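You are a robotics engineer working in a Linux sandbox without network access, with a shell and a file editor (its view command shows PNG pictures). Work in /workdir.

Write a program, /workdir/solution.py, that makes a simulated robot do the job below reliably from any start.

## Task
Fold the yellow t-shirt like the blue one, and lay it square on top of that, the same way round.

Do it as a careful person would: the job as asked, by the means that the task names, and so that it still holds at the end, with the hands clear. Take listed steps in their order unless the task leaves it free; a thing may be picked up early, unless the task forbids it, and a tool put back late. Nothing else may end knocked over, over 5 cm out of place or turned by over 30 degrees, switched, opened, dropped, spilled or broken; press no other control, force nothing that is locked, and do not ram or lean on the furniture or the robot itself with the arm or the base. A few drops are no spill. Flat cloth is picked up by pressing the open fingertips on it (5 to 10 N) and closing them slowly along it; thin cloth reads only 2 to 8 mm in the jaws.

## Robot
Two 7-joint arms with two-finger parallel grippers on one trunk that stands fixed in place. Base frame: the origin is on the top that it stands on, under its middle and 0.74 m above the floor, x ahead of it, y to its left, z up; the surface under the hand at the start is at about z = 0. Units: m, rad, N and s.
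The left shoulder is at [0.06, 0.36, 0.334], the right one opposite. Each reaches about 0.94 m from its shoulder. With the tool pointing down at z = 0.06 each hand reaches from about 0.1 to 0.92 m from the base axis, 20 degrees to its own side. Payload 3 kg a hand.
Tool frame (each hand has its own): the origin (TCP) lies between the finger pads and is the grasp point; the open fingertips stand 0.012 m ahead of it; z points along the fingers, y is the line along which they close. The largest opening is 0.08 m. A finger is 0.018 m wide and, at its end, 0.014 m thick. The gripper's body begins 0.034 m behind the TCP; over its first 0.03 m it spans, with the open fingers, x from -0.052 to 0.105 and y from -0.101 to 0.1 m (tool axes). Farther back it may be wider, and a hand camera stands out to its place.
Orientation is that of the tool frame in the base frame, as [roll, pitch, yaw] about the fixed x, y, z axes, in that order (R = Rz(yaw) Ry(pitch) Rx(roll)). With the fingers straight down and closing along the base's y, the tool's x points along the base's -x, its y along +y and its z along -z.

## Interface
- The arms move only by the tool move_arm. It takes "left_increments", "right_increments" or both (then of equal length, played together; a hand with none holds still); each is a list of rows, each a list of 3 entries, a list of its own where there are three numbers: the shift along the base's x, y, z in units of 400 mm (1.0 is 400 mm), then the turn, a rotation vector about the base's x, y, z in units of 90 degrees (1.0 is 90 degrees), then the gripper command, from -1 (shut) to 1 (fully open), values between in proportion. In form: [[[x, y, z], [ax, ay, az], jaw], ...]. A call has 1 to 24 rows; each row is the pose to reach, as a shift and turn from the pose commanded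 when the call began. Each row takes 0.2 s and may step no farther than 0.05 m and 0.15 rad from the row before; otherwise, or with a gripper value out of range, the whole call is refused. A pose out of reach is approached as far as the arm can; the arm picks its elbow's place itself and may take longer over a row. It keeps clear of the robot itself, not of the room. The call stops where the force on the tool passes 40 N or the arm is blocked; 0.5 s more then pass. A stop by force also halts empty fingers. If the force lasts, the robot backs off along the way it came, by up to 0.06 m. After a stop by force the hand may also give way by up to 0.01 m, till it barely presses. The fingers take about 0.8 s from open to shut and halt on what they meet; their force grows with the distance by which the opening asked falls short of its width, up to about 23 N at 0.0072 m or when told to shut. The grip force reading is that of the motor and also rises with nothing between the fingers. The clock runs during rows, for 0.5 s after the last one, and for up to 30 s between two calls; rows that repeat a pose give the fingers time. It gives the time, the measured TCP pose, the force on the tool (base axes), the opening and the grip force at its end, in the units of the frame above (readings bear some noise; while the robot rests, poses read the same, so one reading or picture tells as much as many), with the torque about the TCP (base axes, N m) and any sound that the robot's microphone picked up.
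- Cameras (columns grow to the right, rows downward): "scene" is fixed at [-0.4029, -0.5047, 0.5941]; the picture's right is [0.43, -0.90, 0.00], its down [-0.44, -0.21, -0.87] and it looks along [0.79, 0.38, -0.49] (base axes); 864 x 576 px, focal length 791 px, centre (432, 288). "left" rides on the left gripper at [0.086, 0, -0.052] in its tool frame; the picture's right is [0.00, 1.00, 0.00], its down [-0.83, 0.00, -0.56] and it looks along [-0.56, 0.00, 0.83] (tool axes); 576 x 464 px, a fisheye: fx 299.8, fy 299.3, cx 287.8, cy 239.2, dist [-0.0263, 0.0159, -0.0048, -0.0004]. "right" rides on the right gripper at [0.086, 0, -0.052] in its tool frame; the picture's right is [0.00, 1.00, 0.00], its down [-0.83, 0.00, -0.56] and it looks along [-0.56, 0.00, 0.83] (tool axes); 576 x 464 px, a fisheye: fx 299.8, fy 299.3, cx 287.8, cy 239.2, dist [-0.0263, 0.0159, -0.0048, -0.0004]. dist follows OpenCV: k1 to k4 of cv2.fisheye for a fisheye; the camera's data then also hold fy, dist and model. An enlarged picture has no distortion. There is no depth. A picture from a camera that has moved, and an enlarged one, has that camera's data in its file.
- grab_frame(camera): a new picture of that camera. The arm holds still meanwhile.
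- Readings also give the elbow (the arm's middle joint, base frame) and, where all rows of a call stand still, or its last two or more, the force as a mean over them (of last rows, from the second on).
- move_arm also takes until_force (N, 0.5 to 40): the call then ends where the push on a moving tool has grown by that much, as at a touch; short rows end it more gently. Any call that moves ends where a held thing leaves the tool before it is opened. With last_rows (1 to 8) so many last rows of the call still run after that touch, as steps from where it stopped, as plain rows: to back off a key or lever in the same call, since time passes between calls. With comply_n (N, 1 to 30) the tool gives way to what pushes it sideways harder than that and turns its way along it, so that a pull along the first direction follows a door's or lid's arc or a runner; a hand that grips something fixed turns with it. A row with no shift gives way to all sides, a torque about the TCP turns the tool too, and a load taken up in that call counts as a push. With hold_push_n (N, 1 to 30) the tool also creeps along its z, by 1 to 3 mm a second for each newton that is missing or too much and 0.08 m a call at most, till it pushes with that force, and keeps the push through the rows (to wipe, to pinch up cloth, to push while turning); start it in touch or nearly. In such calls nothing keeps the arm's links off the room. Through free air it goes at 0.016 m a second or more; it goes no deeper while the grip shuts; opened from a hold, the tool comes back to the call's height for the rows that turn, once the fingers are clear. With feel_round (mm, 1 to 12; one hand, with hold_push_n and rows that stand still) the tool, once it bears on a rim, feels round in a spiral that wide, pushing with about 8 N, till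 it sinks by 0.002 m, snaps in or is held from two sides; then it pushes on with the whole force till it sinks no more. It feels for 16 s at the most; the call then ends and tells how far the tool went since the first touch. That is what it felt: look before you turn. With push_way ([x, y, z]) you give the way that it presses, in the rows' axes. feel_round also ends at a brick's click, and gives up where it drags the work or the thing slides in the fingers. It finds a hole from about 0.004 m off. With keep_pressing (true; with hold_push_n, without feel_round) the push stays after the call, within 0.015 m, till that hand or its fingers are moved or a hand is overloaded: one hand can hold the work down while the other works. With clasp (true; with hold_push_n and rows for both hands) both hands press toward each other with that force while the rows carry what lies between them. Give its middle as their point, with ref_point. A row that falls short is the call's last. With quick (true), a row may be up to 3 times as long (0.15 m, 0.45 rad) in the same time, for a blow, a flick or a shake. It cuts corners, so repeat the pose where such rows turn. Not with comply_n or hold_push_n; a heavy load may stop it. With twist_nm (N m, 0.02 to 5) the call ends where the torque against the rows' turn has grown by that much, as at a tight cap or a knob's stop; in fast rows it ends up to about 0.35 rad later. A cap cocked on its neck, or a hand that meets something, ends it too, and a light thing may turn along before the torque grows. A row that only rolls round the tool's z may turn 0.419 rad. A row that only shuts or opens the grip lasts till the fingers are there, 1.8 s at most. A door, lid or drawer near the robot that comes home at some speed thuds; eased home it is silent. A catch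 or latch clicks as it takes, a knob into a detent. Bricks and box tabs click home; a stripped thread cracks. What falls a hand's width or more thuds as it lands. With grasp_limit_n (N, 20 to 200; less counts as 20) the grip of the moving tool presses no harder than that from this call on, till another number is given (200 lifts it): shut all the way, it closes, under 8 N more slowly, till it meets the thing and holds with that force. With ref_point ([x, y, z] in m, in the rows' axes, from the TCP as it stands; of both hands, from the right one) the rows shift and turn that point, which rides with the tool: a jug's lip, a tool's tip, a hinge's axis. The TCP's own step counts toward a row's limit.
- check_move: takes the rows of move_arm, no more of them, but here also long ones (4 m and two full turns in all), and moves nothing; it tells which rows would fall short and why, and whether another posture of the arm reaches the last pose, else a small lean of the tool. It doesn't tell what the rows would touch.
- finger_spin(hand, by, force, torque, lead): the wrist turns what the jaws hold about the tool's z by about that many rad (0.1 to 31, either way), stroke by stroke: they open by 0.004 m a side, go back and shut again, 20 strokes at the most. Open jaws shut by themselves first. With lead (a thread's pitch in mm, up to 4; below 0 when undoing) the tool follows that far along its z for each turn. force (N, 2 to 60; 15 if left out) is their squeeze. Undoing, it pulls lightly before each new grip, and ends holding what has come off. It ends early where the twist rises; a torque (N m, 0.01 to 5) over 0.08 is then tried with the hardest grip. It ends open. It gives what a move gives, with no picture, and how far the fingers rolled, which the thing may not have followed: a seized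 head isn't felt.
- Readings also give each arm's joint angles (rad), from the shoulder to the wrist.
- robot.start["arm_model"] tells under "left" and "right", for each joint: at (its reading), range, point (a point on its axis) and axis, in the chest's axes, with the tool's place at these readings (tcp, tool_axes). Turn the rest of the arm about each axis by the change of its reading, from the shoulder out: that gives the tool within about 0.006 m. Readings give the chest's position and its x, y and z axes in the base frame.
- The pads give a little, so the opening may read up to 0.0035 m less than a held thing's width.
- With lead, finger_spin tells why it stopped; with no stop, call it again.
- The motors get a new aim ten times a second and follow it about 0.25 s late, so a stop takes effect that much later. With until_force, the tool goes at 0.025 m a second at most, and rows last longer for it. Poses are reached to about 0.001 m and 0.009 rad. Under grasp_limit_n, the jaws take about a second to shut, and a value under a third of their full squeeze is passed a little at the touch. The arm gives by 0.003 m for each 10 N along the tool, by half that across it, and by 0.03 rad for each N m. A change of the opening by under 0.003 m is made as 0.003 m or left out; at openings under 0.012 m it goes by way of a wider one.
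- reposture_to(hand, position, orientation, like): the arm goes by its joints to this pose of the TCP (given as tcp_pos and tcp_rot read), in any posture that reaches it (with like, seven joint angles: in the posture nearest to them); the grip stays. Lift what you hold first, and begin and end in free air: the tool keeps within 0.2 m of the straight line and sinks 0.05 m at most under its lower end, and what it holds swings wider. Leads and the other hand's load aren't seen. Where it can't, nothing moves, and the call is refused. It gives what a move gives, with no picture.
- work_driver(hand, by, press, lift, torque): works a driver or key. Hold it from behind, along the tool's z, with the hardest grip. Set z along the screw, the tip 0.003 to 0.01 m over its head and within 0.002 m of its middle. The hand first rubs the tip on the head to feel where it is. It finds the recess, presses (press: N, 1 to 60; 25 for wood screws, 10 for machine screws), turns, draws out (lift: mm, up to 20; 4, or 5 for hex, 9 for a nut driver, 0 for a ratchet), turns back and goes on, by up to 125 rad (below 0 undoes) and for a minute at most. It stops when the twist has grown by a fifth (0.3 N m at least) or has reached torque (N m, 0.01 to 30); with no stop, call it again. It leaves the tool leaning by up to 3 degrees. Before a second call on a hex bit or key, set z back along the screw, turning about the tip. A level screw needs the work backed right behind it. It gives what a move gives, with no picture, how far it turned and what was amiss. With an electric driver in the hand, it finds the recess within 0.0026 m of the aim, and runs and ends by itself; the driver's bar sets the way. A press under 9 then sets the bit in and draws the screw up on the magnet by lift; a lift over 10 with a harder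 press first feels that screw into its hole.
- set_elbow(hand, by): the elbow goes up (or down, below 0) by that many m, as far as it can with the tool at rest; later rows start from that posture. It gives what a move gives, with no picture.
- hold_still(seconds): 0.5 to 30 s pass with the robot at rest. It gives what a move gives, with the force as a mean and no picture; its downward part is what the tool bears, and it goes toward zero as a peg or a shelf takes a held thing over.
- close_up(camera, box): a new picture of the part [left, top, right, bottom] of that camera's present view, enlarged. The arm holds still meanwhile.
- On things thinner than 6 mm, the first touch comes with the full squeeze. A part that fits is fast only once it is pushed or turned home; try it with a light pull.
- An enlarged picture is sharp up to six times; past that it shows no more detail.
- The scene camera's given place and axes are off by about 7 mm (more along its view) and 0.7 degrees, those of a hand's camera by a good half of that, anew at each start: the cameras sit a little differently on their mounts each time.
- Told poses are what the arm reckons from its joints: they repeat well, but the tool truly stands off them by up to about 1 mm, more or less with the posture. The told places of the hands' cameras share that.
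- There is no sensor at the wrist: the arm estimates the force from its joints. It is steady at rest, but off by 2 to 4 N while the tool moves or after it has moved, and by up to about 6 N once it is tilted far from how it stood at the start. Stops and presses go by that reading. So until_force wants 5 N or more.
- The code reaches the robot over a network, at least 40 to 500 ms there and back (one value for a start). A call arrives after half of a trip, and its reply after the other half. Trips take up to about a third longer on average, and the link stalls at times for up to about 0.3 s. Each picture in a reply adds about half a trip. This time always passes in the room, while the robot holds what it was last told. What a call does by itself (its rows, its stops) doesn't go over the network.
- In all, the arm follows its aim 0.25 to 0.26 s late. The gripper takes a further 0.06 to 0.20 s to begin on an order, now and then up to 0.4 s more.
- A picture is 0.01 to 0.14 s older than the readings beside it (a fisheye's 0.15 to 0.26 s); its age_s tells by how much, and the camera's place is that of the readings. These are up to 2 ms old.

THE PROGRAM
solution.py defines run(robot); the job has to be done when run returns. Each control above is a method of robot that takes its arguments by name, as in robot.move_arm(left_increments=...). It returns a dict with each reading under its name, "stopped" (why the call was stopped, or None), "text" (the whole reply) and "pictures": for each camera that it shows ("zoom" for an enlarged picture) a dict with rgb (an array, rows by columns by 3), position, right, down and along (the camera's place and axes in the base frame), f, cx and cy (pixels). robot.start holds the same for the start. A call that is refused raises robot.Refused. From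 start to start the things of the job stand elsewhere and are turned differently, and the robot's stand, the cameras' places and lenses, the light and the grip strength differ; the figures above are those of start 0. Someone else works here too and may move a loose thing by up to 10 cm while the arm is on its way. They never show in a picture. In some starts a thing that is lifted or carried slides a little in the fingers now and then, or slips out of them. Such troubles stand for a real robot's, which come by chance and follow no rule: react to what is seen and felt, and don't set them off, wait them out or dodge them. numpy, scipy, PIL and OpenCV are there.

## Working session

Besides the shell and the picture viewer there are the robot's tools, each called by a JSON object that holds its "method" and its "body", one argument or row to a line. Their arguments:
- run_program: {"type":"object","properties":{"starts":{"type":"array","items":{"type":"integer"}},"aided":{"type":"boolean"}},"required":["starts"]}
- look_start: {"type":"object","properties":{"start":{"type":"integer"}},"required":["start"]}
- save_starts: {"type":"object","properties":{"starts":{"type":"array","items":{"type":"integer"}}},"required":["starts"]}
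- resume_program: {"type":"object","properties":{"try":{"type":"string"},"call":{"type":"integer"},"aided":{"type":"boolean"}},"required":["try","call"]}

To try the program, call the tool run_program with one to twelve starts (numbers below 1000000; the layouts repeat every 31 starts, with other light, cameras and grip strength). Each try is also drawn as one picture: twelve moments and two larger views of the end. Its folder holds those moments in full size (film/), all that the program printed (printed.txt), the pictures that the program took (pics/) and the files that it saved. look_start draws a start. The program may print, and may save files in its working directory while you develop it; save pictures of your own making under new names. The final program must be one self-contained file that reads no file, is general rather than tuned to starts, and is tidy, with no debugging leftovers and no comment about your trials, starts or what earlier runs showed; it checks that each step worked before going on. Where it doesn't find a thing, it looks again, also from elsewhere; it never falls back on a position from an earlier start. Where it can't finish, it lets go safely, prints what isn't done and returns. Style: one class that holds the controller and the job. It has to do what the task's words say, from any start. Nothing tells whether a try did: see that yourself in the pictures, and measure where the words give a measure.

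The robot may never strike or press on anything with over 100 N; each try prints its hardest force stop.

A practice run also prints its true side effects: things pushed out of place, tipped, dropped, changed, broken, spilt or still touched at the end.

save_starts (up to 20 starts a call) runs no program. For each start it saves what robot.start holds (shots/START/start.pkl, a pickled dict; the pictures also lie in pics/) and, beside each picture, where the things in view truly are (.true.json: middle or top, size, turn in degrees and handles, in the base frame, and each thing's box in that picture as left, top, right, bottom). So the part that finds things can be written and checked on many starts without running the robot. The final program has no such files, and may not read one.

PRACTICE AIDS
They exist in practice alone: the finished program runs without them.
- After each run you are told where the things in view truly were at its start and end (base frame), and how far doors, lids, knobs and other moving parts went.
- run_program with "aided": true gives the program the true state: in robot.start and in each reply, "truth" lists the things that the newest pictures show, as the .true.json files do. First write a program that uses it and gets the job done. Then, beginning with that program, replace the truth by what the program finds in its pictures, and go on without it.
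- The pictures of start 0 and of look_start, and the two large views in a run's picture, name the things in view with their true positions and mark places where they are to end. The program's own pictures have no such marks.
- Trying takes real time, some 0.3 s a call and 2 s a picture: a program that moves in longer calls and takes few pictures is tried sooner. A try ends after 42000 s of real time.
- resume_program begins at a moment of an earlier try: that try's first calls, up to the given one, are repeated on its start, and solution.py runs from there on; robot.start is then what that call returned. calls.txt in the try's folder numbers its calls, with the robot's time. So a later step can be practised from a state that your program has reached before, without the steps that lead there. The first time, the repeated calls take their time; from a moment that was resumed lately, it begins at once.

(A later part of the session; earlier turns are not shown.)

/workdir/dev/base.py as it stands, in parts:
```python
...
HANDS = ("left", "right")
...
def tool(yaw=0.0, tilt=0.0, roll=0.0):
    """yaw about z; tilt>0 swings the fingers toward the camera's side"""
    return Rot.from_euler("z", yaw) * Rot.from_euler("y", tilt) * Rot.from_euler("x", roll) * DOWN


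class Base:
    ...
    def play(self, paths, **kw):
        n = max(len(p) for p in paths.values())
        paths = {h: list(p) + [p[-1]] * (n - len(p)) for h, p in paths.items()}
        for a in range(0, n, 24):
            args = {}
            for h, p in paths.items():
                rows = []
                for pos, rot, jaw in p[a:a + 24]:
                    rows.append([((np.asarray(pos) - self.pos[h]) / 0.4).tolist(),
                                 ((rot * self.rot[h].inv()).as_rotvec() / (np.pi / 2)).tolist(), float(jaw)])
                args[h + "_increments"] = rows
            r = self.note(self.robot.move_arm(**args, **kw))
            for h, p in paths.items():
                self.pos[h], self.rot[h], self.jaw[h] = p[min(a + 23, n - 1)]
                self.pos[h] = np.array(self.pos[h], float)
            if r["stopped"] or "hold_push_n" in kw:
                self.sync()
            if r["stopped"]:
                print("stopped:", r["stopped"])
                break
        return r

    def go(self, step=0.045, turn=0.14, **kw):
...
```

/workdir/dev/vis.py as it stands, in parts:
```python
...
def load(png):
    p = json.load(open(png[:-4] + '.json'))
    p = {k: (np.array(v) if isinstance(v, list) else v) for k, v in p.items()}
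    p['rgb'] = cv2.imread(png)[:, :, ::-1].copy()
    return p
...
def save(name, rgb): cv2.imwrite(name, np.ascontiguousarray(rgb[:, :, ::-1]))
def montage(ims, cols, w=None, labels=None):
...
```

View /workdir/tmp/a.png

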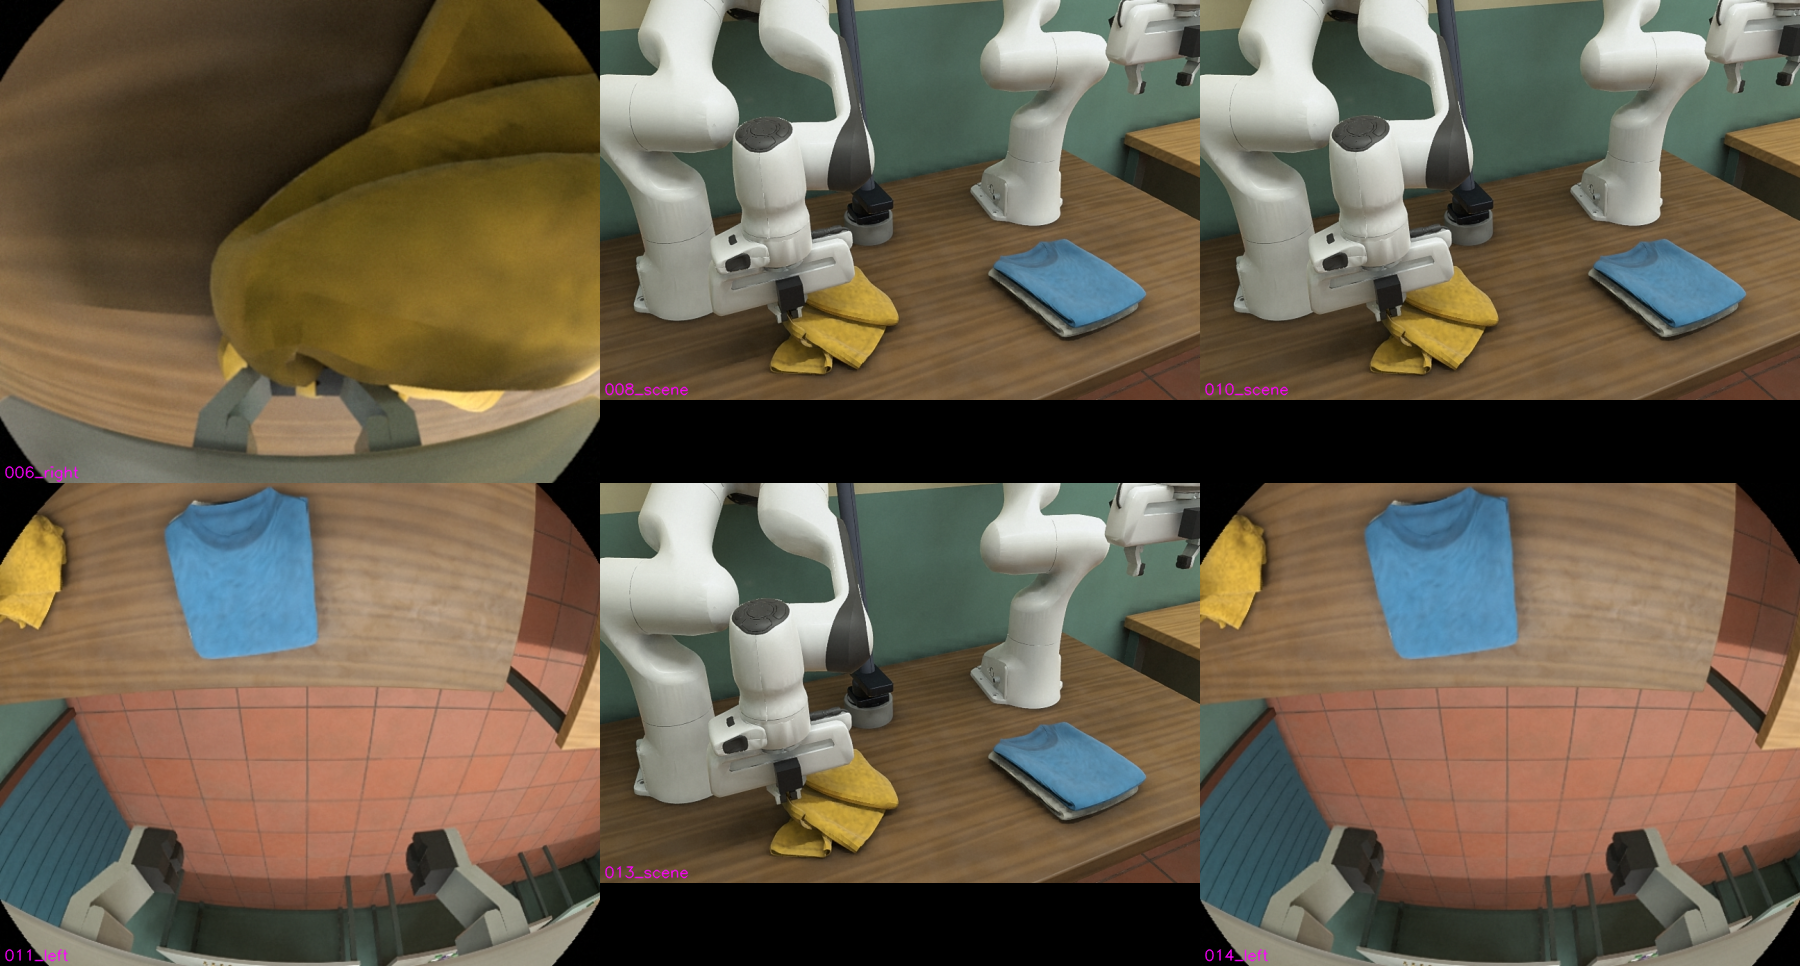

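```bash
cd /workdir; for s in 0 1 2 3 4 5 6 7 8 9 10 11; do stat -c '%y %n' runs/005_start$s/solution.py runs/005_start$s/film.png | cut -c12-22,36-; done; cat runs/008_start7/calls.txt; python3 -c "
import pickle, numpy as np
np.set_printoptions(precision=4,suppress=True)
from scipy.spatial.transform import Rotation as R
for s in (0,7):
  d=pickle.load(open(f'shots/{s}/start.pkl','rb'))
  for h in ('left','right'):
    m=d['arm_model'][h]
    P=np.array(m['point']);A=np.array(m['axis']);A/=np.linalg.norm(A,axis=1)[:,None];t=np.array(m['tcp']);X=np.array(m['tool_axes'])
    for i in range(7):
        r=R.from_rotvec(-A[i]*m['at'][i]); p=P[i].copy()
        P[i+1:]=r.apply(P[i+1:]-p)+p; A[i+1:]=r.apply(A[i+1:]); t=r.apply(t-p)+p; X=r.apply(X)
    print(h,np.hstack([P,A]),t,X,sep='\n')
"
```

```text
01:36:24.60 runs/005_start0/solution.py
00:00:00.00 runs/005_start0/film.png
01:36:25.74 runs/005_start1/solution.py
00:00:00.00 runs/005_start1/film.png
01:36:38.60 runs/005_start2/solution.py
00:00:00.00 runs/005_start2/film.png
01:36:24.27 runs/005_start3/solution.py
00:00:00.00 runs/005_start3/film.png
01:36:39.72 runs/005_start4/solution.py
00:00:00.00 runs/005_start4/film.png
01:36:39.25 runs/005_start5/solution.py
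00:00:00.00 runs/005_start5/film.png
01:36:39.16 runs/005_start6/solution.py
00:00:00.00 runs/005_start6/film.png
01:36:36.51 runs/005_start7/solution.py
00:00:00.00 runs/005_start7/film.png
01:36:24.03 runs/005_start8/solution.py
00:00:00.00 runs/005_start8/film.png
01:36:25.98 runs/005_start9/solution.py
00:00:00.00 runs/005_start9/film.png
01:36:25.35 runs/005_start10/solution.py
00:00:00.00 runs/005_start10/film.png
01:36:37.84 runs/005_start11/solution.py
00:00:00.00 runs/005_start11/film.png
1 3.8 s move_arm
2 9.0 s move_arm
3 17.4 s move_arm
4 17.5 s grab_frame
5 20.3 s move_arm
6 20.4 s grab_frame
7 22.5 s move_arm
8 22.6 s grab_frame
9 22.8 s grab_frame
10 25.4 s hold_still
11 25.5 s grab_frame
12 25.7 s grab_frame
left
[[ 0.06    0.36    0.      0.      0.     -1.    ]
 [ 0.06    0.36    0.      0.      1.      0.    ]
 [ 0.06    0.36    0.316   0.     -0.     -1.    ]
 [ 0.1425  0.36    0.316  -0.0001  1.      0.    ]
 [ 0.0599  0.36    0.7     0.0001  0.0001 -1.    ]
 [ 0.0599  0.36    0.7    -0.0001  1.      0.    ]
 [-0.028   0.36    0.807  -0.      0.     -1.    ]]
[-0.028  0.36   0.907]
[[ 1.      0.0001 -0.    ]
 [-0.0001  1.      0.    ]
 [ 0.     -0.      1.    ]]
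right
[[ 0.06   -0.36    0.      0.      0.      1.    ]
 [ 0.06   -0.36    0.     -0.      1.      0.    ]
 [ 0.0601 -0.36    0.316  -0.0001 -0.      1.    ]
 [ 0.1425 -0.3601  0.3161  0.      1.      0.    ]
 [ 0.06   -0.36    0.7    -0.      0.      1.    ]
 [ 0.06   -0.36    0.7     0.0001  1.     -0.    ]
 [-0.0281 -0.36    0.807   0.      0.      1.    ]]
[-0.028  -0.3599  0.907 ]
[[ 1.     -0.0001 -0.    ]
 [ 0.0001  1.     -0.    ]
 [ 0.      0.      1.    ]]
left
[[ 0.06    0.36    0.      0.      0.     -1.    ]
 [ 0.06    0.36    0.     -0.      1.      0.    ]
 [ 0.06    0.36    0.316  -0.0001 -0.     -1.    ]
 [ 0.1425  0.36    0.3161 -0.      1.     -0.    ]
 [ 0.06    0.36    0.7001 -0.0001 -0.     -1.    ]
 [ 0.06    0.36    0.7001 -0.0001  1.     -0.0001]
 [-0.028   0.3601  0.8071 -0.     -0.     -1.    ]]
[-0.0279  0.36    0.9071]
[[ 1.      0.0001 -0.    ]
 [-0.0001  1.     -0.    ]
 [ 0.      0.      1.    ]]
right
[[ 0.06   -0.36    0.      0.      0.      1.    ]
 [ 0.06   -0.36    0.     -0.0001  1.      0.    ]
 [ 0.06   -0.36    0.316  -0.0001  0.      1.    ]
 [ 0.1425 -0.36    0.316  -0.0001  1.     -0.    ]
 [ 0.0599 -0.3599  0.7    -0.0001  0.      1.    ]
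 [ 0.0599 -0.3599  0.7    -0.0001  1.     -0.0001]
 [-0.0281 -0.36    0.807  -0.      0.0001  1.    ]]
[-0.0281 -0.36    0.907 ]
[[ 1.      0.0001  0.    ]
 [-0.0001  1.     -0.0001]
 [-0.      0.0001  1.    ]]
```

```bash
cd /workdir
cat >> dev/base.py <<'EOF'

    def log(self, *a):
        with open("log.txt", "a") as f:
            print(f"{self.state['time']:6.1f} {time.time()-self.t0:5.0f}", *a, file=f)

    def rep(self, tag):
        s = self.state
        self.log(f"[{tag}]", *(f"{h[0]}:{np.round(s[h+'_tcp_pos'],3).tolist()} F{s[h+'_ft_force']} w={s[h+'_width']} g={s[h+'_grip_force']} q={np.round(s[h+'_joint angles'],2).tolist()}" for h in HANDS))

    def look(self, cam, tag):
        r = self.robot.grab_frame(camera=cam)
        for t in r.get("truth", []):
            if "yellow" in t["name"]:
                self.tee = t
                self.log(f"<{tag}>", t['own_corners'], 'neck', t['neck'], 'open', t['lies_open'], 'top', t['top_z'])
        return r["pictures"][cam]

    def pinch(self, h, xy, rot, width=0.05, rows=8, force=6, z0=0.035):
        j = width / 0.04 - 1
        self.go(**{h: [([xy[0], xy[1], 0.12], rot, j), ([xy[0], xy[1], z0], rot, j)]})
        self.go(**{h: ([xy[0], xy[1], 0.0], rot, j)}, until_force=force, step=0.01)
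        self.rep('touch')
        p = self.pos[h].copy()
        self.play({h: [(p + [0, 0, 0.0002 * (k % 2)], self.rot[h], j + (-1 - j) * min(1, (k + 1) / rows)) for k in range(rows + 1)]})
        self.rep('shut')
EOF
sed -i 's/print("stopped:", r\["stopped"\])/self.log("stopped:", r["stopped"][:110])/' dev/base.py
cat > dev/e4.py <<'EOF'

def run(robot):
    import os
    S = int(os.getcwd().split('start')[-1])
    b = Base(robot)
    T = {t['name']: t for t in robot.start['truth']}
    t = T['yellow t-shirt']
    c = np.array(t['centre'])[:2]
    tip = np.array(t['own_corners'][3])[:2]
    u = (tip - c) / np.linalg.norm(tip - c)
    p = {16: tip - 0.012 * u, 17: c, 30: tip - 0.04 * u, 9: c - 0.06 * u, 18: c + 0.06 * np.array([u[1], -u[0]]), 5: c - 0.06 * np.array([u[1], -u[0]])}[S]
    b.go(left=([0.4, 0.1, 0.3], tool(0, 0)), right=([0.42, -0.5, 0.36], tool(0.6, 0)))
    b.pinch('left', p, tool(-0.8), z0=0.04 if S == 16 else 0.07)
    b.go(left=[([p[0], p[1], 0.3], None), ([0.36, 0.0, 0.74], tool(-0.8, -0.2))], right=([0.40, -0.42, 0.36], tool(1.5, -0.9)))
    b.rep('up')
    b.look('right', 'hang'); b.look('scene', 'hang')
    cs = np.array(b.tee['own_corners'])
    k = int(np.argmin(cs[:, 2]))
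    low = cs[k, 2]
    b.log('lowest', k, low, 'length', 0.74 - low)
    z = 0.74 - low
    b.go(left=[([0.36, -0.08, z + 0.02], None), ([0.36, 0.0, z - 0.04], None), ([0.36, 0.14, z - 0.14], None)], right=([0.40, -0.25, 0.25], tool(1.5, 0)), step=0.03)
    b.look('right', 'laid'); b.look('scene', 'laid')
    q = np.array(b.tee['own_corners'])[k, :2]
    u = np.array([0.36, 0.14]) - q; u /= np.linalg.norm(u)
    b.pinch('right', q + 0.015 * u, tool(1.5))
    b.look('right', 'pinched')
    d = z - 0.04
    b.go(left=([0.42, d / 2, 0.5], None), right=[([q[0], q[1], 0.1], None), ([0.42, -d / 2, 0.5], None)])
    b.rep('stretched')
    b.look('scene', 'diag'); b.look('right', 'diag')
    b.go(left=([0.42, d / 2, 0.5], None, 1))
    b.go(right=([0.36, -0.1, 0.74], tool(1.5, -0.2)), left=([0.40, 0.42, 0.36], tool(-1.5, -0.9)))
    b.look('left', 'hang2'); b.look('scene', 'hang2')
    b.rep('end')
EOF
cat dev/base.py dev/e4.py > solution.py
```

```text
(no output)
```

{"method": "run_program", "body": {
  "starts": [16,17,30,9,18,5],
  "aided": true
}}

```text
start 16: the program ran to its end; ended at 40 s after 21 calls; force stops 0; side effects: none; picture: runs/009_start16/film.png
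truly, at the start (base frame, m): yellow t-shirt middle [0.239, -0.121, 0.022], its own corners (two of the hem, then the upper outer ends) [[0.293, -0.107, 0.003], [0.234, -0.126, 0.002], [0.218, -0.054, 0.001], [0.261, -0.242, 0.002]], the middle of its top edge [0.188, -0.147, 0.002], 22% lying open; folded blue t-shirt middle [0.318, 0.323, 0.031], turned 90.0 degrees; folded white t-shirt middle [0.308, 0.321, 0.01], turned 87.0 degrees
truly, at the end (base frame, m): yellow t-shirt middle [0.42, 0.174, 0.028], its own corners (two of the hem, then the upper outer ends) [[0.475, 0.183, 0.004], [0.446, 0.158, 0.002], [0.316, 0.187, 0.001], [0.457, 0.071, 0.003]], the middle of its top edge [0.411, 0.102, 0.002], 21% lying open; folded blue t-shirt middle [0.318, 0.323, 0.031], turned 90.0 degrees; folded white t-shirt middle [0.308, 0.321, 0.01], turned 87.0 degrees

start 17: the program ran to its end; ended at 50 s after 21 calls; force stops 0; side effects: none; picture: runs/009_start17/film.png
truly, at the start (base frame, m): yellow t-shirt middle [0.283, -0.086, 0.022], its own corners (two of the hem, then the upper outer ends) [[0.33, -0.056, 0.003], [0.28, -0.092, 0.002], [0.242, -0.029, 0.001], [0.342, -0.194, 0.002]], the middle of its top edge [0.242, -0.127, 0.002], 22% lying open; folded blue t-shirt middle [0.31, 0.314, 0.031], turned 100.0 degrees; folded white t-shirt middle [0.3, 0.302, 0.01], turned 98.0 degrees
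truly, at the end (base frame, m): yellow t-shirt middle [0.409, 0.144, 0.025], its own corners (two of the hem, then the upper outer ends) [[0.48, 0.121, 0.002], [0.387, 0.178, 0.006], [0.401, 0.214, 0.001], [0.43, 0.056, 0.001]], the middle of its top edge [0.36, 0.159, 0.002], 20% lying open; folded blue t-shirt middle [0.31, 0.314, 0.031], turned 100.0 degrees; folded white t-shirt middle [0.3, 0.302, 0.01], turned 98.0 degrees

start 30: the program ran to its end; ended at 40 s after 21 calls; force stops 1, the hardest at 40 N; side effects: none; picture: runs/009_start30/film.png
truly, at the start (base frame, m): yellow t-shirt middle [0.255, -0.028, 0.022], its own corners (two of the hem, then the upper outer ends) [[0.31, -0.016, 0.003], [0.25, -0.032, 0.002], [0.237, 0.04, 0.001], [0.274, -0.149, 0.002]], the middle of its top edge [0.203, -0.052, 0.002], 22% lying open; folded blue t-shirt middle [0.35, 0.296, 0.031], turned 100.0 degrees; folded white t-shirt middle [0.339, 0.284, 0.01], turned 98.0 degrees
truly, at the end (base frame, m): yellow t-shirt middle [0.341, 0.108, 0.024], its own corners (two of the hem, then the upper outer ends) [[0.373, 0.155, 0.01], [0.404, 0.184, 0.001], [0.288, 0.059, 0.001], [0.451, 0.103, 0.003]], the middle of its top edge [0.337, -0.001, 0.011], 23% lying open; folded blue t-shirt middle [0.35, 0.296, 0.031], turned 100.0 degrees; folded white t-shirt middle [0.339, 0.284, 0.01], turned 98.0 degrees

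start 9: the program ran to its end; ended at 43 s after 21 calls; force stops 0; side effects: none; picture: runs/009_start9/film.png
truly, at the start (base frame, m): yellow t-shirt middle [0.228, -0.099, 0.022], its own corners (two of the hem, then the upper outer ends) [[0.277, -0.073, 0.003], [0.224, -0.105, 0.002], [0.192, -0.038, 0.001], [0.277, -0.212, 0.002]], the middle of its top edge [0.184, -0.136, 0.002], 22% lying open; folded blue t-shirt middle [0.356, 0.288, 0.031], turned 97.0 degrees; folded white t-shirt middle [0.344, 0.278, 0.01], turned 95.0 degrees
truly, at the end (base frame, m): yellow t-shirt middle [0.427, 0.124, 0.028], its own corners (two of the hem, then the upper outer ends) [[0.523, 0.108, -0.02], [0.459, 0.185, 0.001], [0.423, 0.225, 0.043], [0.466, 0.114, 0.001]], the middle of its top edge [0.364, 0.182, 0.001], 19% lying open; folded blue t-shirt middle [0.356, 0.288, 0.031], turned 97.0 degrees; folded white t-shirt middle [0.344, 0.278, 0.01], turned 95.0 degrees

start 18: the program ran to its end; ended at 50 s after 21 calls; force stops 0; side effects: sh tee is still touched; picture: runs/009_start18/film.png
truly, at the start (base frame, m): yellow t-shirt middle [0.277, -0.188, 0.022], its own corners (two of the hem, then the upper outer ends) [[0.332, -0.188, 0.003], [0.271, -0.192, 0.002], [0.272, -0.118, 0.001], [0.269, -0.311, 0.002]], the middle of its top edge [0.22, -0.201, 0.002], 22% lying open
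truly, at the end (base frame, m): yellow t-shirt middle [0.352, -0.116, 0.603], its own corners (two of the hem, then the upper outer ends) [[0.433, -0.159, 0.472], [0.37, -0.076, 0.644], [0.39, -0.097, 0.646], [0.353, -0.134, 0.385]], the middle of its top edge [0.363, -0.075, 0.547], 12% lying open; folded blue t-shirt middle [0.344, 0.222, 0.031], turned 97.0 degrees; folded white t-shirt middle [0.332, 0.212, 0.01], turned 95.0 degrees

start 5: the program ran to its end; ended at 44 s after 21 calls; force stops 0; side effects: sh tee is still touched; picture: runs/009_start5/film.png
truly, at the start (base frame, m): yellow t-shirt middle [0.292, -0.061, 0.022], its own corners (two of the hem, then the upper outer ends) [[0.336, -0.028, 0.003], [0.289, -0.068, 0.002], [0.246, -0.008, 0.001], [0.36, -0.164, 0.002]], the middle of its top edge [0.255, -0.106, 0.002], 22% lying open; folded blue t-shirt middle [0.314, 0.233, 0.031], turned 82.0 degrees; folded white t-shirt middle [0.304, 0.237, 0.01], turned 79.0 degrees
truly, at the end (base frame, m): yellow t-shirt middle [0.346, -0.075, 0.478], its own corners (two of the hem, then the upper outer ends) [[0.34, -0.097, 0.406], [0.36, -0.071, 0.244], [0.322, -0.11, 0.283], [0.36, -0.11, 0.726]], the middle of its top edge [0.373, -0.13, 0.507], 11% lying open; folded blue t-shirt middle [0.314, 0.233, 0.031], turned 82.0 degrees; folded white t-shirt middle [0.304, 0.237, 0.01], turned 79.0 degrees
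```

```bash
cd /workdir; cat > dev/m.py <<'EOF'
import sys; sys.path.insert(0,'/workdir/dev')
from vis import *
# usage: m.py out cols width patterns...
out, cols, w = sys.argv[1], int(sys.argv[2]), int(sys.argv[3])
fs = [f for p in sys.argv[4:] for f in sorted(glob.glob(p)) if '/000_' not in f]
save(out, montage(fs, cols, w, [f.split('/')[1].split('_')[1][5:] + ' ' + os.path.basename(f)[:-4] for f in fs]))
EOF
cat runs/009_start16/log.txt; for s in 17 30 9 18 5; do echo $s; grep -E 'stopped|lowest|<hang2' runs/009_start$s/log.txt | grep -v 'changed by' | cut -c1-200; done; python3 dev/m.py tmp/a.png 4 450 'runs/009_start16/pics/*.png'
```

```text
   6.9    20 stopped: stopped in row 4 (left hand): the force on the tool changed by as much as was asked; the commanded pose now li
   6.9    20 [touch] l:[0.259, -0.23, 0.019] F[-2.2, 1.4, 0.4] w=0.05 g=0.3 q=[0.93, 0.76, 0.31, 1.88, -0.41, 0.57, 0.71] r:[0.42, -0.5, 0.36] F[-0.1, 0.6, 0.0] w=0.08 g=0.1 q=[-0.12, -0.53, -0.22, 2.51, -0.12, 1.16, -0.86]
  10.5    65 [shut] l:[0.259, -0.23, 0.019] F[-1.5, 1.1, 2.2] w=0.0022 g=29.3 q=[0.93, 0.76, 0.31, 1.88, -0.41, 0.57, 0.71] r:[0.42, -0.5, 0.36] F[-0.1, 0.6, 0.2] w=0.08 g=0.1 q=[-0.12, -0.53, -0.22, 2.51, -0.12, 1.16, -0.86]
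  15.6   117 [up] l:[0.36, 0.0, 0.739] F[-2.3, 0.6, -0.7] w=0.0022 g=29.7 q=[0.56, -0.09, 0.28, 1.11, 0.02, 1.92, 0.05] r:[0.4, -0.42, 0.361] F[0.3, -0.6, -0.2] w=0.08 g=0.0 q=[0.34, -0.65, -0.83, 2.56, 0.42, 1.34, -1.97]
  15.6   121 <hang> [[0.374, 0.004, 0.549], [0.35, 0.003, 0.424], [0.275, 0.052, 0.37], [0.381, -0.076, 0.563]] neck [0.31, -0.064, 0.487] open 0.13 top 0.736
  15.6   125 <hang> [[0.382, 0.011, 0.55], [0.364, 0.017, 0.425], [0.289, 0.06, 0.368], [0.383, -0.073, 0.561]] neck [0.325, -0.057, 0.483] open 0.13 top 0.736
  15.6   125 lowest 2 0.368 length 0.372
  21.7   181 <laid> [[0.35, 0.134, 0.042], [0.364, 0.024, 0.002], [0.279, 0.021, 0.001], [0.426, 0.109, 0.058]] neck [0.306, 0.011, 0.026] open 0.16 top 0.228
  21.7   185 <laid> [[0.35, 0.134, 0.042], [0.364, 0.024, 0.002], [0.279, 0.021, 0.001], [0.424, 0.101, 0.059]] neck [0.306, 0.011, 0.026] open 0.16 top 0.228
  26.9   231 [touch] l:[0.359, 0.14, 0.231] F[-0.8, -0.2, 0.0] w=0.0022 g=30.0 q=[0.56, -0.47, 0.09, 2.89, 0.15, 0.53, -0.29] r:[0.294, 0.018, 0.092] F[0.6, 0.7, 0.9] w=0.05 g=0.0 q=[0.71, 0.2, 0.28, 2.58, -0.15, 0.37, -0.38]
  29.7   255 [shut] l:[0.359, 0.14, 0.231] F[-0.7, -0.3, 0.0] w=0.0022 g=29.6 q=[0.56, -0.47, 0.09, 2.89, 0.15, 0.53, -0.29] r:[0.294, 0.018, 0.092] F[0.6, 0.7, 1.0] w=0.0 g=23.5 q=[0.71, 0.2, 0.28, 2.58, -0.15, 0.37, -0.38]
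  29.7   259 <pinched> [[0.35, 0.134, 0.042], [0.364, 0.024, 0.002], [0.279, 0.021, 0.001], [0.426, 0.107, 0.058]] neck [0.306, 0.011, 0.026] open 0.16 top 0.228
  34.4   294 [stretched] l:[0.419, 0.166, 0.499] F[0.3, -0.5, -2.4] w=0.0022 g=30.1 q=[0.47, -0.59, -0.01, 2.26, 0.07, 1.29, -0.35] r:[0.426, -0.182, 0.592] F[0.5, -0.2, 0.2] w=0.0 g=23.6 q=[0.51, -0.4, -0.04, 1.81, -0.01, 1.73, -1.03]
  34.4   296 <diag> [[0.442, 0.188, 0.312], [0.429, 0.191, 0.18], [0.33, 0.179, 0.129], [0.438, 0.102, 0.315]] neck [0.384, 0.119, 0.241] open 0.13 top 0.496
  34.4   298 <diag> [[0.444, 0.191, 0.313], [0.433, 0.198, 0.181], [0.338, 0.188, 0.128], [0.439, 0.105, 0.313]] neck [0.387, 0.124, 0.24] open 0.13 top 0.496
  39.2   326 <hang2> [[0.475, 0.183, 0.004], [0.446, 0.158, 0.002], [0.316, 0.187, 0.001], [0.457, 0.071, 0.003]] neck [0.411, 0.102, 0.002] open 0.21 top 0.089
  39.2   327 <hang2> [[0.475, 0.183, 0.004], [0.446, 0.158, 0.002], [0.316, 0.187, 0.001], [0.457, 0.071, 0.003]] neck [0.411, 0.102, 0.002] open 0.21 top 0.089
  39.2   327 [end] l:[0.399, 0.42, 0.359] F[1.0, 0.8, 2.2] w=0.08 g=0.0 q=[0.63, -0.96, -1.06, 2.58, 0.1, 1.25, -1.68] r:[0.373, -0.123, 0.803] F[-0.3, 0.1, 1.0] w=0.0 g=23.7 q=[0.54, 0.15, -0.0, 0.47, 0.22, 2.41, -0.79]
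17
  17.7   219 lowest 3 0.428 length 0.312
  41.9   513 stopped: stopped in row 7 (right hand): the held thing left the tool; the commanded pose is now the measured one
  48.7   542 <hang2> [[0.48, 0.121, 0.002], [0.387, 0.178, 0.006], [0.401, 0.214, 0.001], [0.43, 0.056, 0.001]] neck [0.36, 0.159, 0.002] open 0.2 top 0.08
  48.7   543 <hang2> [[0.48, 0.121, 0.002], [0.387, 0.178, 0.006], [0.401, 0.214, 0.001], [0.43, 0.056, 0.001]] neck [0.36, 0.159, 0.002] open 0.2 top 0.08
30
  16.0   169 lowest 2 0.421 length 0.319
  26.1   297 stopped: stopped in row 9 (right hand): the force on the tool passed its limit at 40 N (the readings are from after the
  32.5   382 stopped: stopped in row 2 (left hand): the arm was blocked (arm near the other arm); the commanded pose is now the meas
  39.0   421 <hang2> [[0.373, 0.155, 0.01], [0.404, 0.184, 0.001], [0.288, 0.059, 0.001], [0.451, 0.103, 0.003]] neck [0.337, -0.001, 0.011] open 0.23 top 0.095
  39.0   422 <hang2> [[0.373, 0.155, 0.01], [0.404, 0.184, 0.001], [0.288, 0.059, 0.001], [0.451, 0.103, 0.003]] neck [0.337, -0.001, 0.011] open 0.23 top 0.095
9
  16.6   262 lowest 3 0.414 length 0.326
  37.3   504 stopped: stopped in row 7 (right hand): the held thing left the tool; the commanded pose is now the measured one
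  42.9   529 <hang2> [[0.523, 0.108, -0.02], [0.459, 0.185, 0.001], [0.423, 0.225, 0.043], [0.466, 0.114, 0.001]] neck [0.364, 0.182, 0.001] open 0.19 top 0.088
  42.9   530 <hang2> [[0.523, 0.108, -0.02], [0.459, 0.185, 0.001], [0.423, 0.225, 0.043], [0.466, 0.114, 0.001]] neck [0.364, 0.182, 0.001] open 0.19 top 0.088
18
  19.0   152 lowest 2 0.001 length 0.739
  48.5   468 <hang2> [[0.44, -0.165, 0.476], [0.369, -0.077, 0.644], [0.39, -0.097, 0.646], [0.363, -0.148, 0.387]] neck [0.361, -0.075, 0.546] open 0.13 top 0.745
  48.5   472 <hang2> [[0.431, -0.143, 0.469], [0.369, -0.075, 0.645], [0.389, -0.096, 0.646], [0.345, -0.112, 0.385]] neck [0.358, -0.071, 0.547] open 0.12 top 0.745
5
  20.9   242 lowest 3 0.387 length 0.353
  44.0   454 <hang2> [[0.344, -0.107, 0.407], [0.371, -0.095, 0.244], [0.325, -0.123, 0.284], [0.359, -0.11, 0.726]] neck [0.378, -0.134, 0.509] open 0.12 top 0.747
  44.0   455 <hang2> [[0.34, -0.101, 0.406], [0.362, -0.079, 0.244], [0.322, -0.115, 0.284], [0.359, -0.11, 0.726]] neck [0.374, -0.131, 0.508] open 0.12 top 0.746
```

View /workdir/tmp/a.png

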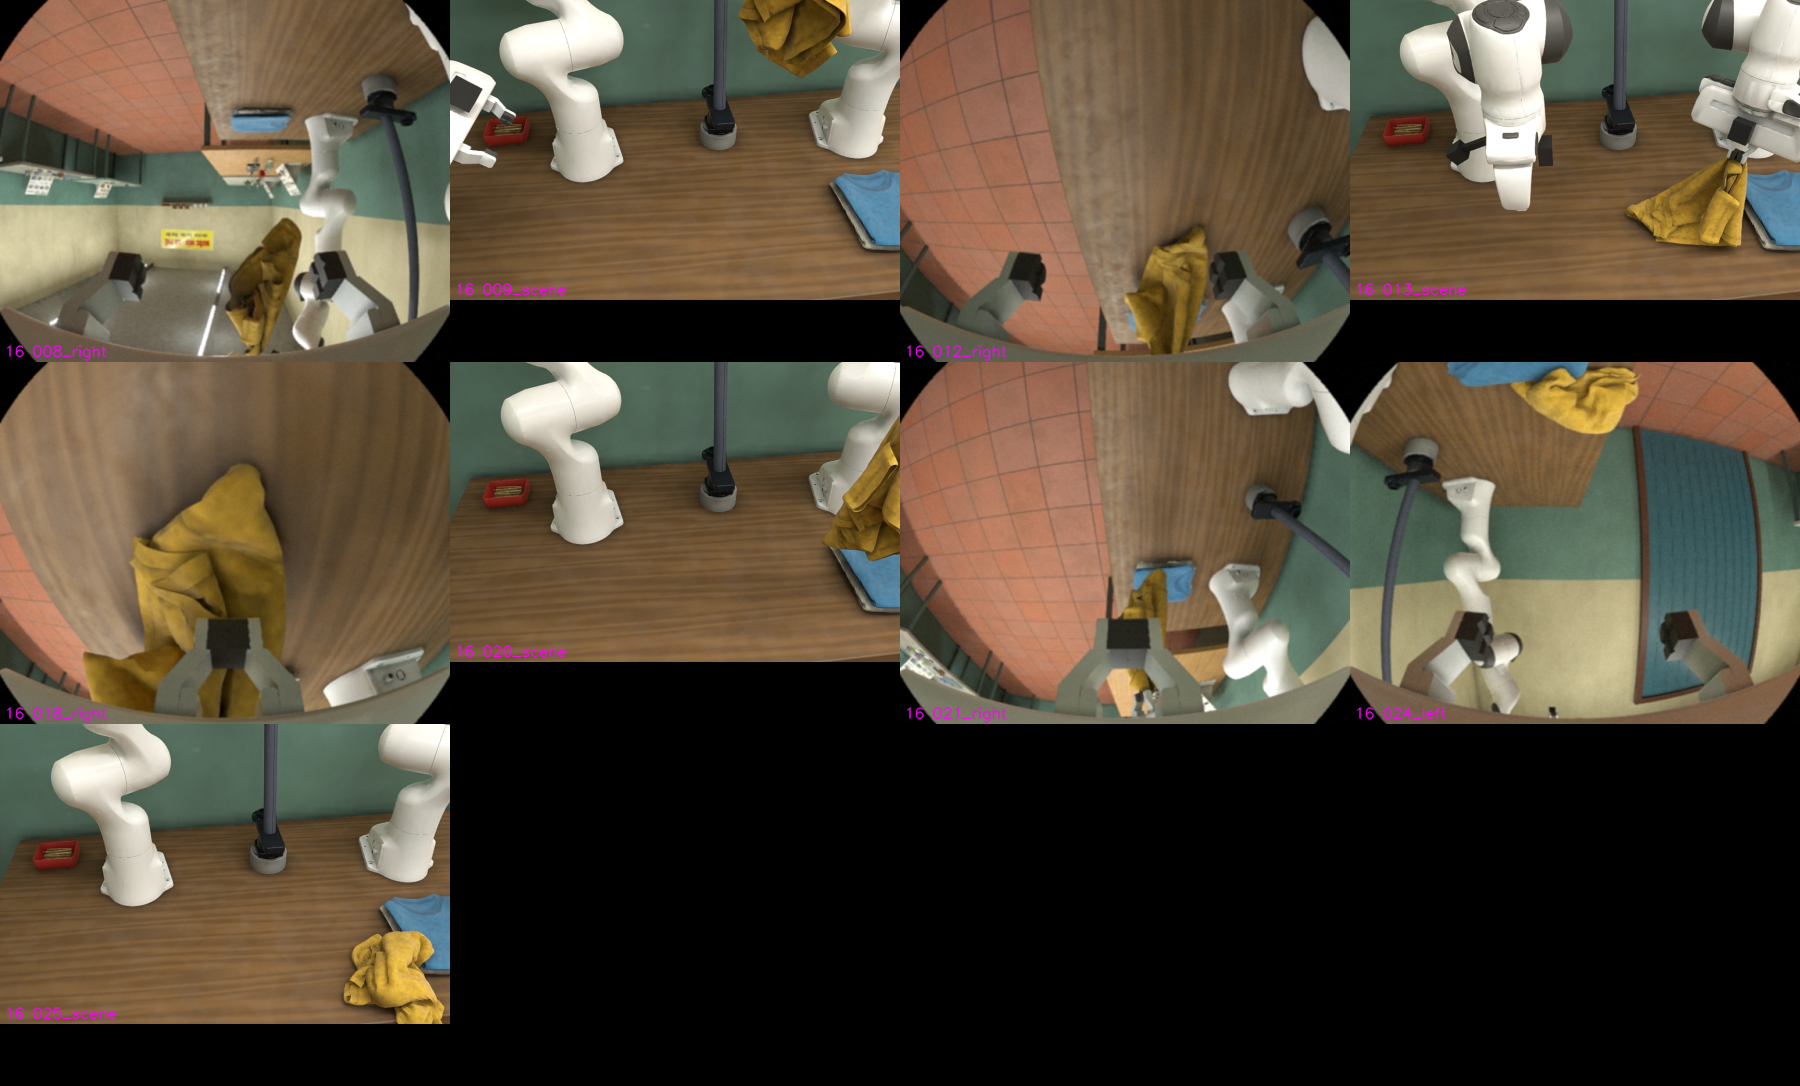

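```bash
cd /workdir; cut -c1-260 runs/009_start5/log.txt; python3 dev/m.py tmp/a.png 3 600 'runs/009_start5/pics/*.png'
```

```text
   6.8    41 stopped: stopped in row 6 (left hand): the force on the tool changed by as much as was asked; the commanded pose now li
   6.8    41 [touch] l:[0.343, -0.028, 0.028] F[1.1, 1.4, 0.0] w=0.0499 g=0.0 q=[0.69, 0.46, 0.2, 2.42, -0.32, 0.28, 0.38] r:[0.42, -0.5, 0.36] F[-0.2, -0.7, -2.0] w=0.08 g=0.1 q=[-0.08, -0.54, -0.26, 2.51, -0.14, 1.16, -0.85]
  16.4   189 [shut] l:[0.342, -0.028, 0.027] F[-1.5, 1.6, 4.2] w=0.0066 g=7.9 q=[0.69, 0.46, 0.2, 2.42, -0.32, 0.28, 0.37] r:[0.42, -0.5, 0.36] F[-0.4, -0.6, -2.0] w=0.08 g=0.1 q=[-0.08, -0.54, -0.26, 2.51, -0.14, 1.16, -0.85]
  20.9   239 [up] l:[0.359, 0.0, 0.74] F[1.2, 1.2, -0.2] w=0.0049 g=21.0 q=[0.51, -0.09, 0.33, 1.11, 0.02, 1.92, 0.05] r:[0.4, -0.42, 0.36] F[-0.2, -1.1, 0.9] w=0.08 g=0.2 q=[0.38, -0.69, -0.86, 2.57, 0.38, 1.31, -1.93]
  20.9   241 <hang> [[0.374, 0.019, 0.694], [0.374, 0.027, 0.616], [0.364, 0.074, 0.569], [0.432, -0.046, 0.388]] neck [0.323, 0.021, 0.478] open 0.13 top 0.746
  20.9   242 <hang> [[0.374, 0.019, 0.694], [0.374, 0.026, 0.616], [0.365, 0.072, 0.568], [0.43, -0.046, 0.387]] neck [0.321, 0.02, 0.477] open 0.13 top 0.746
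  20.9   242 lowest 3 0.387 length 0.353
  26.2   294 <laid> [[0.372, 0.158, 0.164], [0.367, 0.155, 0.086], [0.349, 0.197, 0.043], [0.444, -0.071, 0.007]] neck [0.314, 0.051, 0.002] open 0.27 top 0.217
  26.2   295 <laid> [[0.372, 0.158, 0.164], [0.367, 0.162, 0.084], [0.349, 0.197, 0.043], [0.444, -0.071, 0.007]] neck [0.314, 0.051, 0.002] open 0.27 top 0.217
  30.5   326 stopped: stopped in row 4 (right hand): the force on the tool changed by as much as was asked; the commanded pose now l
  30.5   326 [touch] l:[0.359, 0.14, 0.212] F[0.3, 1.6, 0.4] w=0.0049 g=20.9 q=[0.53, -0.42, 0.13, 2.91, 0.17, 0.46, -0.3] r:[0.439, -0.057, 0.014] F[0.4, 1.2, 4.0] w=0.0499 g=0.1 q=[0.57, 0.5, 0.08, 2.4, -0.15, 0.25, -0.72]
  36.0   375 [shut] l:[0.359, 0.14, 0.212] F[0.4, 1.6, 0.3] w=0.0049 g=21.2 q=[0.53, -0.42, 0.13, 2.91, 0.17, 0.46, -0.3] r:[0.438, -0.057, 0.015] F[0.0, -2.0, 0.6] w=0.0038 g=21.3 q=[0.57, 0.5, 0.08, 2.4, -0.15, 0.25, -0.71]
  36.0   376 <pinched> [[0.372, 0.158, 0.165], [0.368, 0.16, 0.086], [0.349, 0.197, 0.043], [0.439, -0.068, 0.003]] neck [0.314, 0.053, 0.002] open 0.26 top 0.218
  40.2   423 [stretched] l:[0.42, 0.156, 0.5] F[-1.1, 0.3, 0.7] w=0.0043 g=20.5 q=[0.45, -0.57, 0.03, 2.24, 0.08, 1.28, -0.34] r:[0.419, -0.157, 0.5] F[0.1, -2.3, -1.4] w=0.0038 g=20.7 q=[0.41, -0.46, 0.08, 2.1, 0.04, 1.49, -1.02]
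  40.2   424 <diag> [[0.452, 0.148, 0.351], [0.457, 0.187, 0.369], [0.386, 0.195, 0.304], [0.419, -0.169, 0.488]] neck [0.39, -0.023, 0.303] open 0.2 top 0.509
  40.2   426 <diag> [[0.453, 0.148, 0.351], [0.457, 0.185, 0.37], [0.387, 0.192, 0.304], [0.419, -0.169, 0.488]] neck [0.391, -0.023, 0.303] open 0.2 top 0.509
  44.0   454 <hang2> [[0.344, -0.107, 0.407], [0.371, -0.095, 0.244], [0.325, -0.123, 0.284], [0.359, -0.11, 0.726]] neck [0.378, -0.134, 0.509] open 0.12 top 0.747
  44.0   455 <hang2> [[0.34, -0.101, 0.406], [0.362, -0.079, 0.244], [0.322, -0.115, 0.284], [0.359, -0.11, 0.726]] neck [0.374, -0.131, 0.508] open 0.12 top 0.746
  44.0   455 [end] l:[0.4, 0.42, 0.359] F[1.1, -0.9, -2.1] w=0.0796 g=0.1 q=[0.62, -0.93, -1.06, 2.58, 0.14, 1.25, -1.71] r:[0.359, -0.1, 0.74] F[0.7, -1.9, -0.6] w=0.0038 g=20.6 q=[0.46, -0.27, 0.12, 1.29, 0.21, 1.99, -0.84]
```

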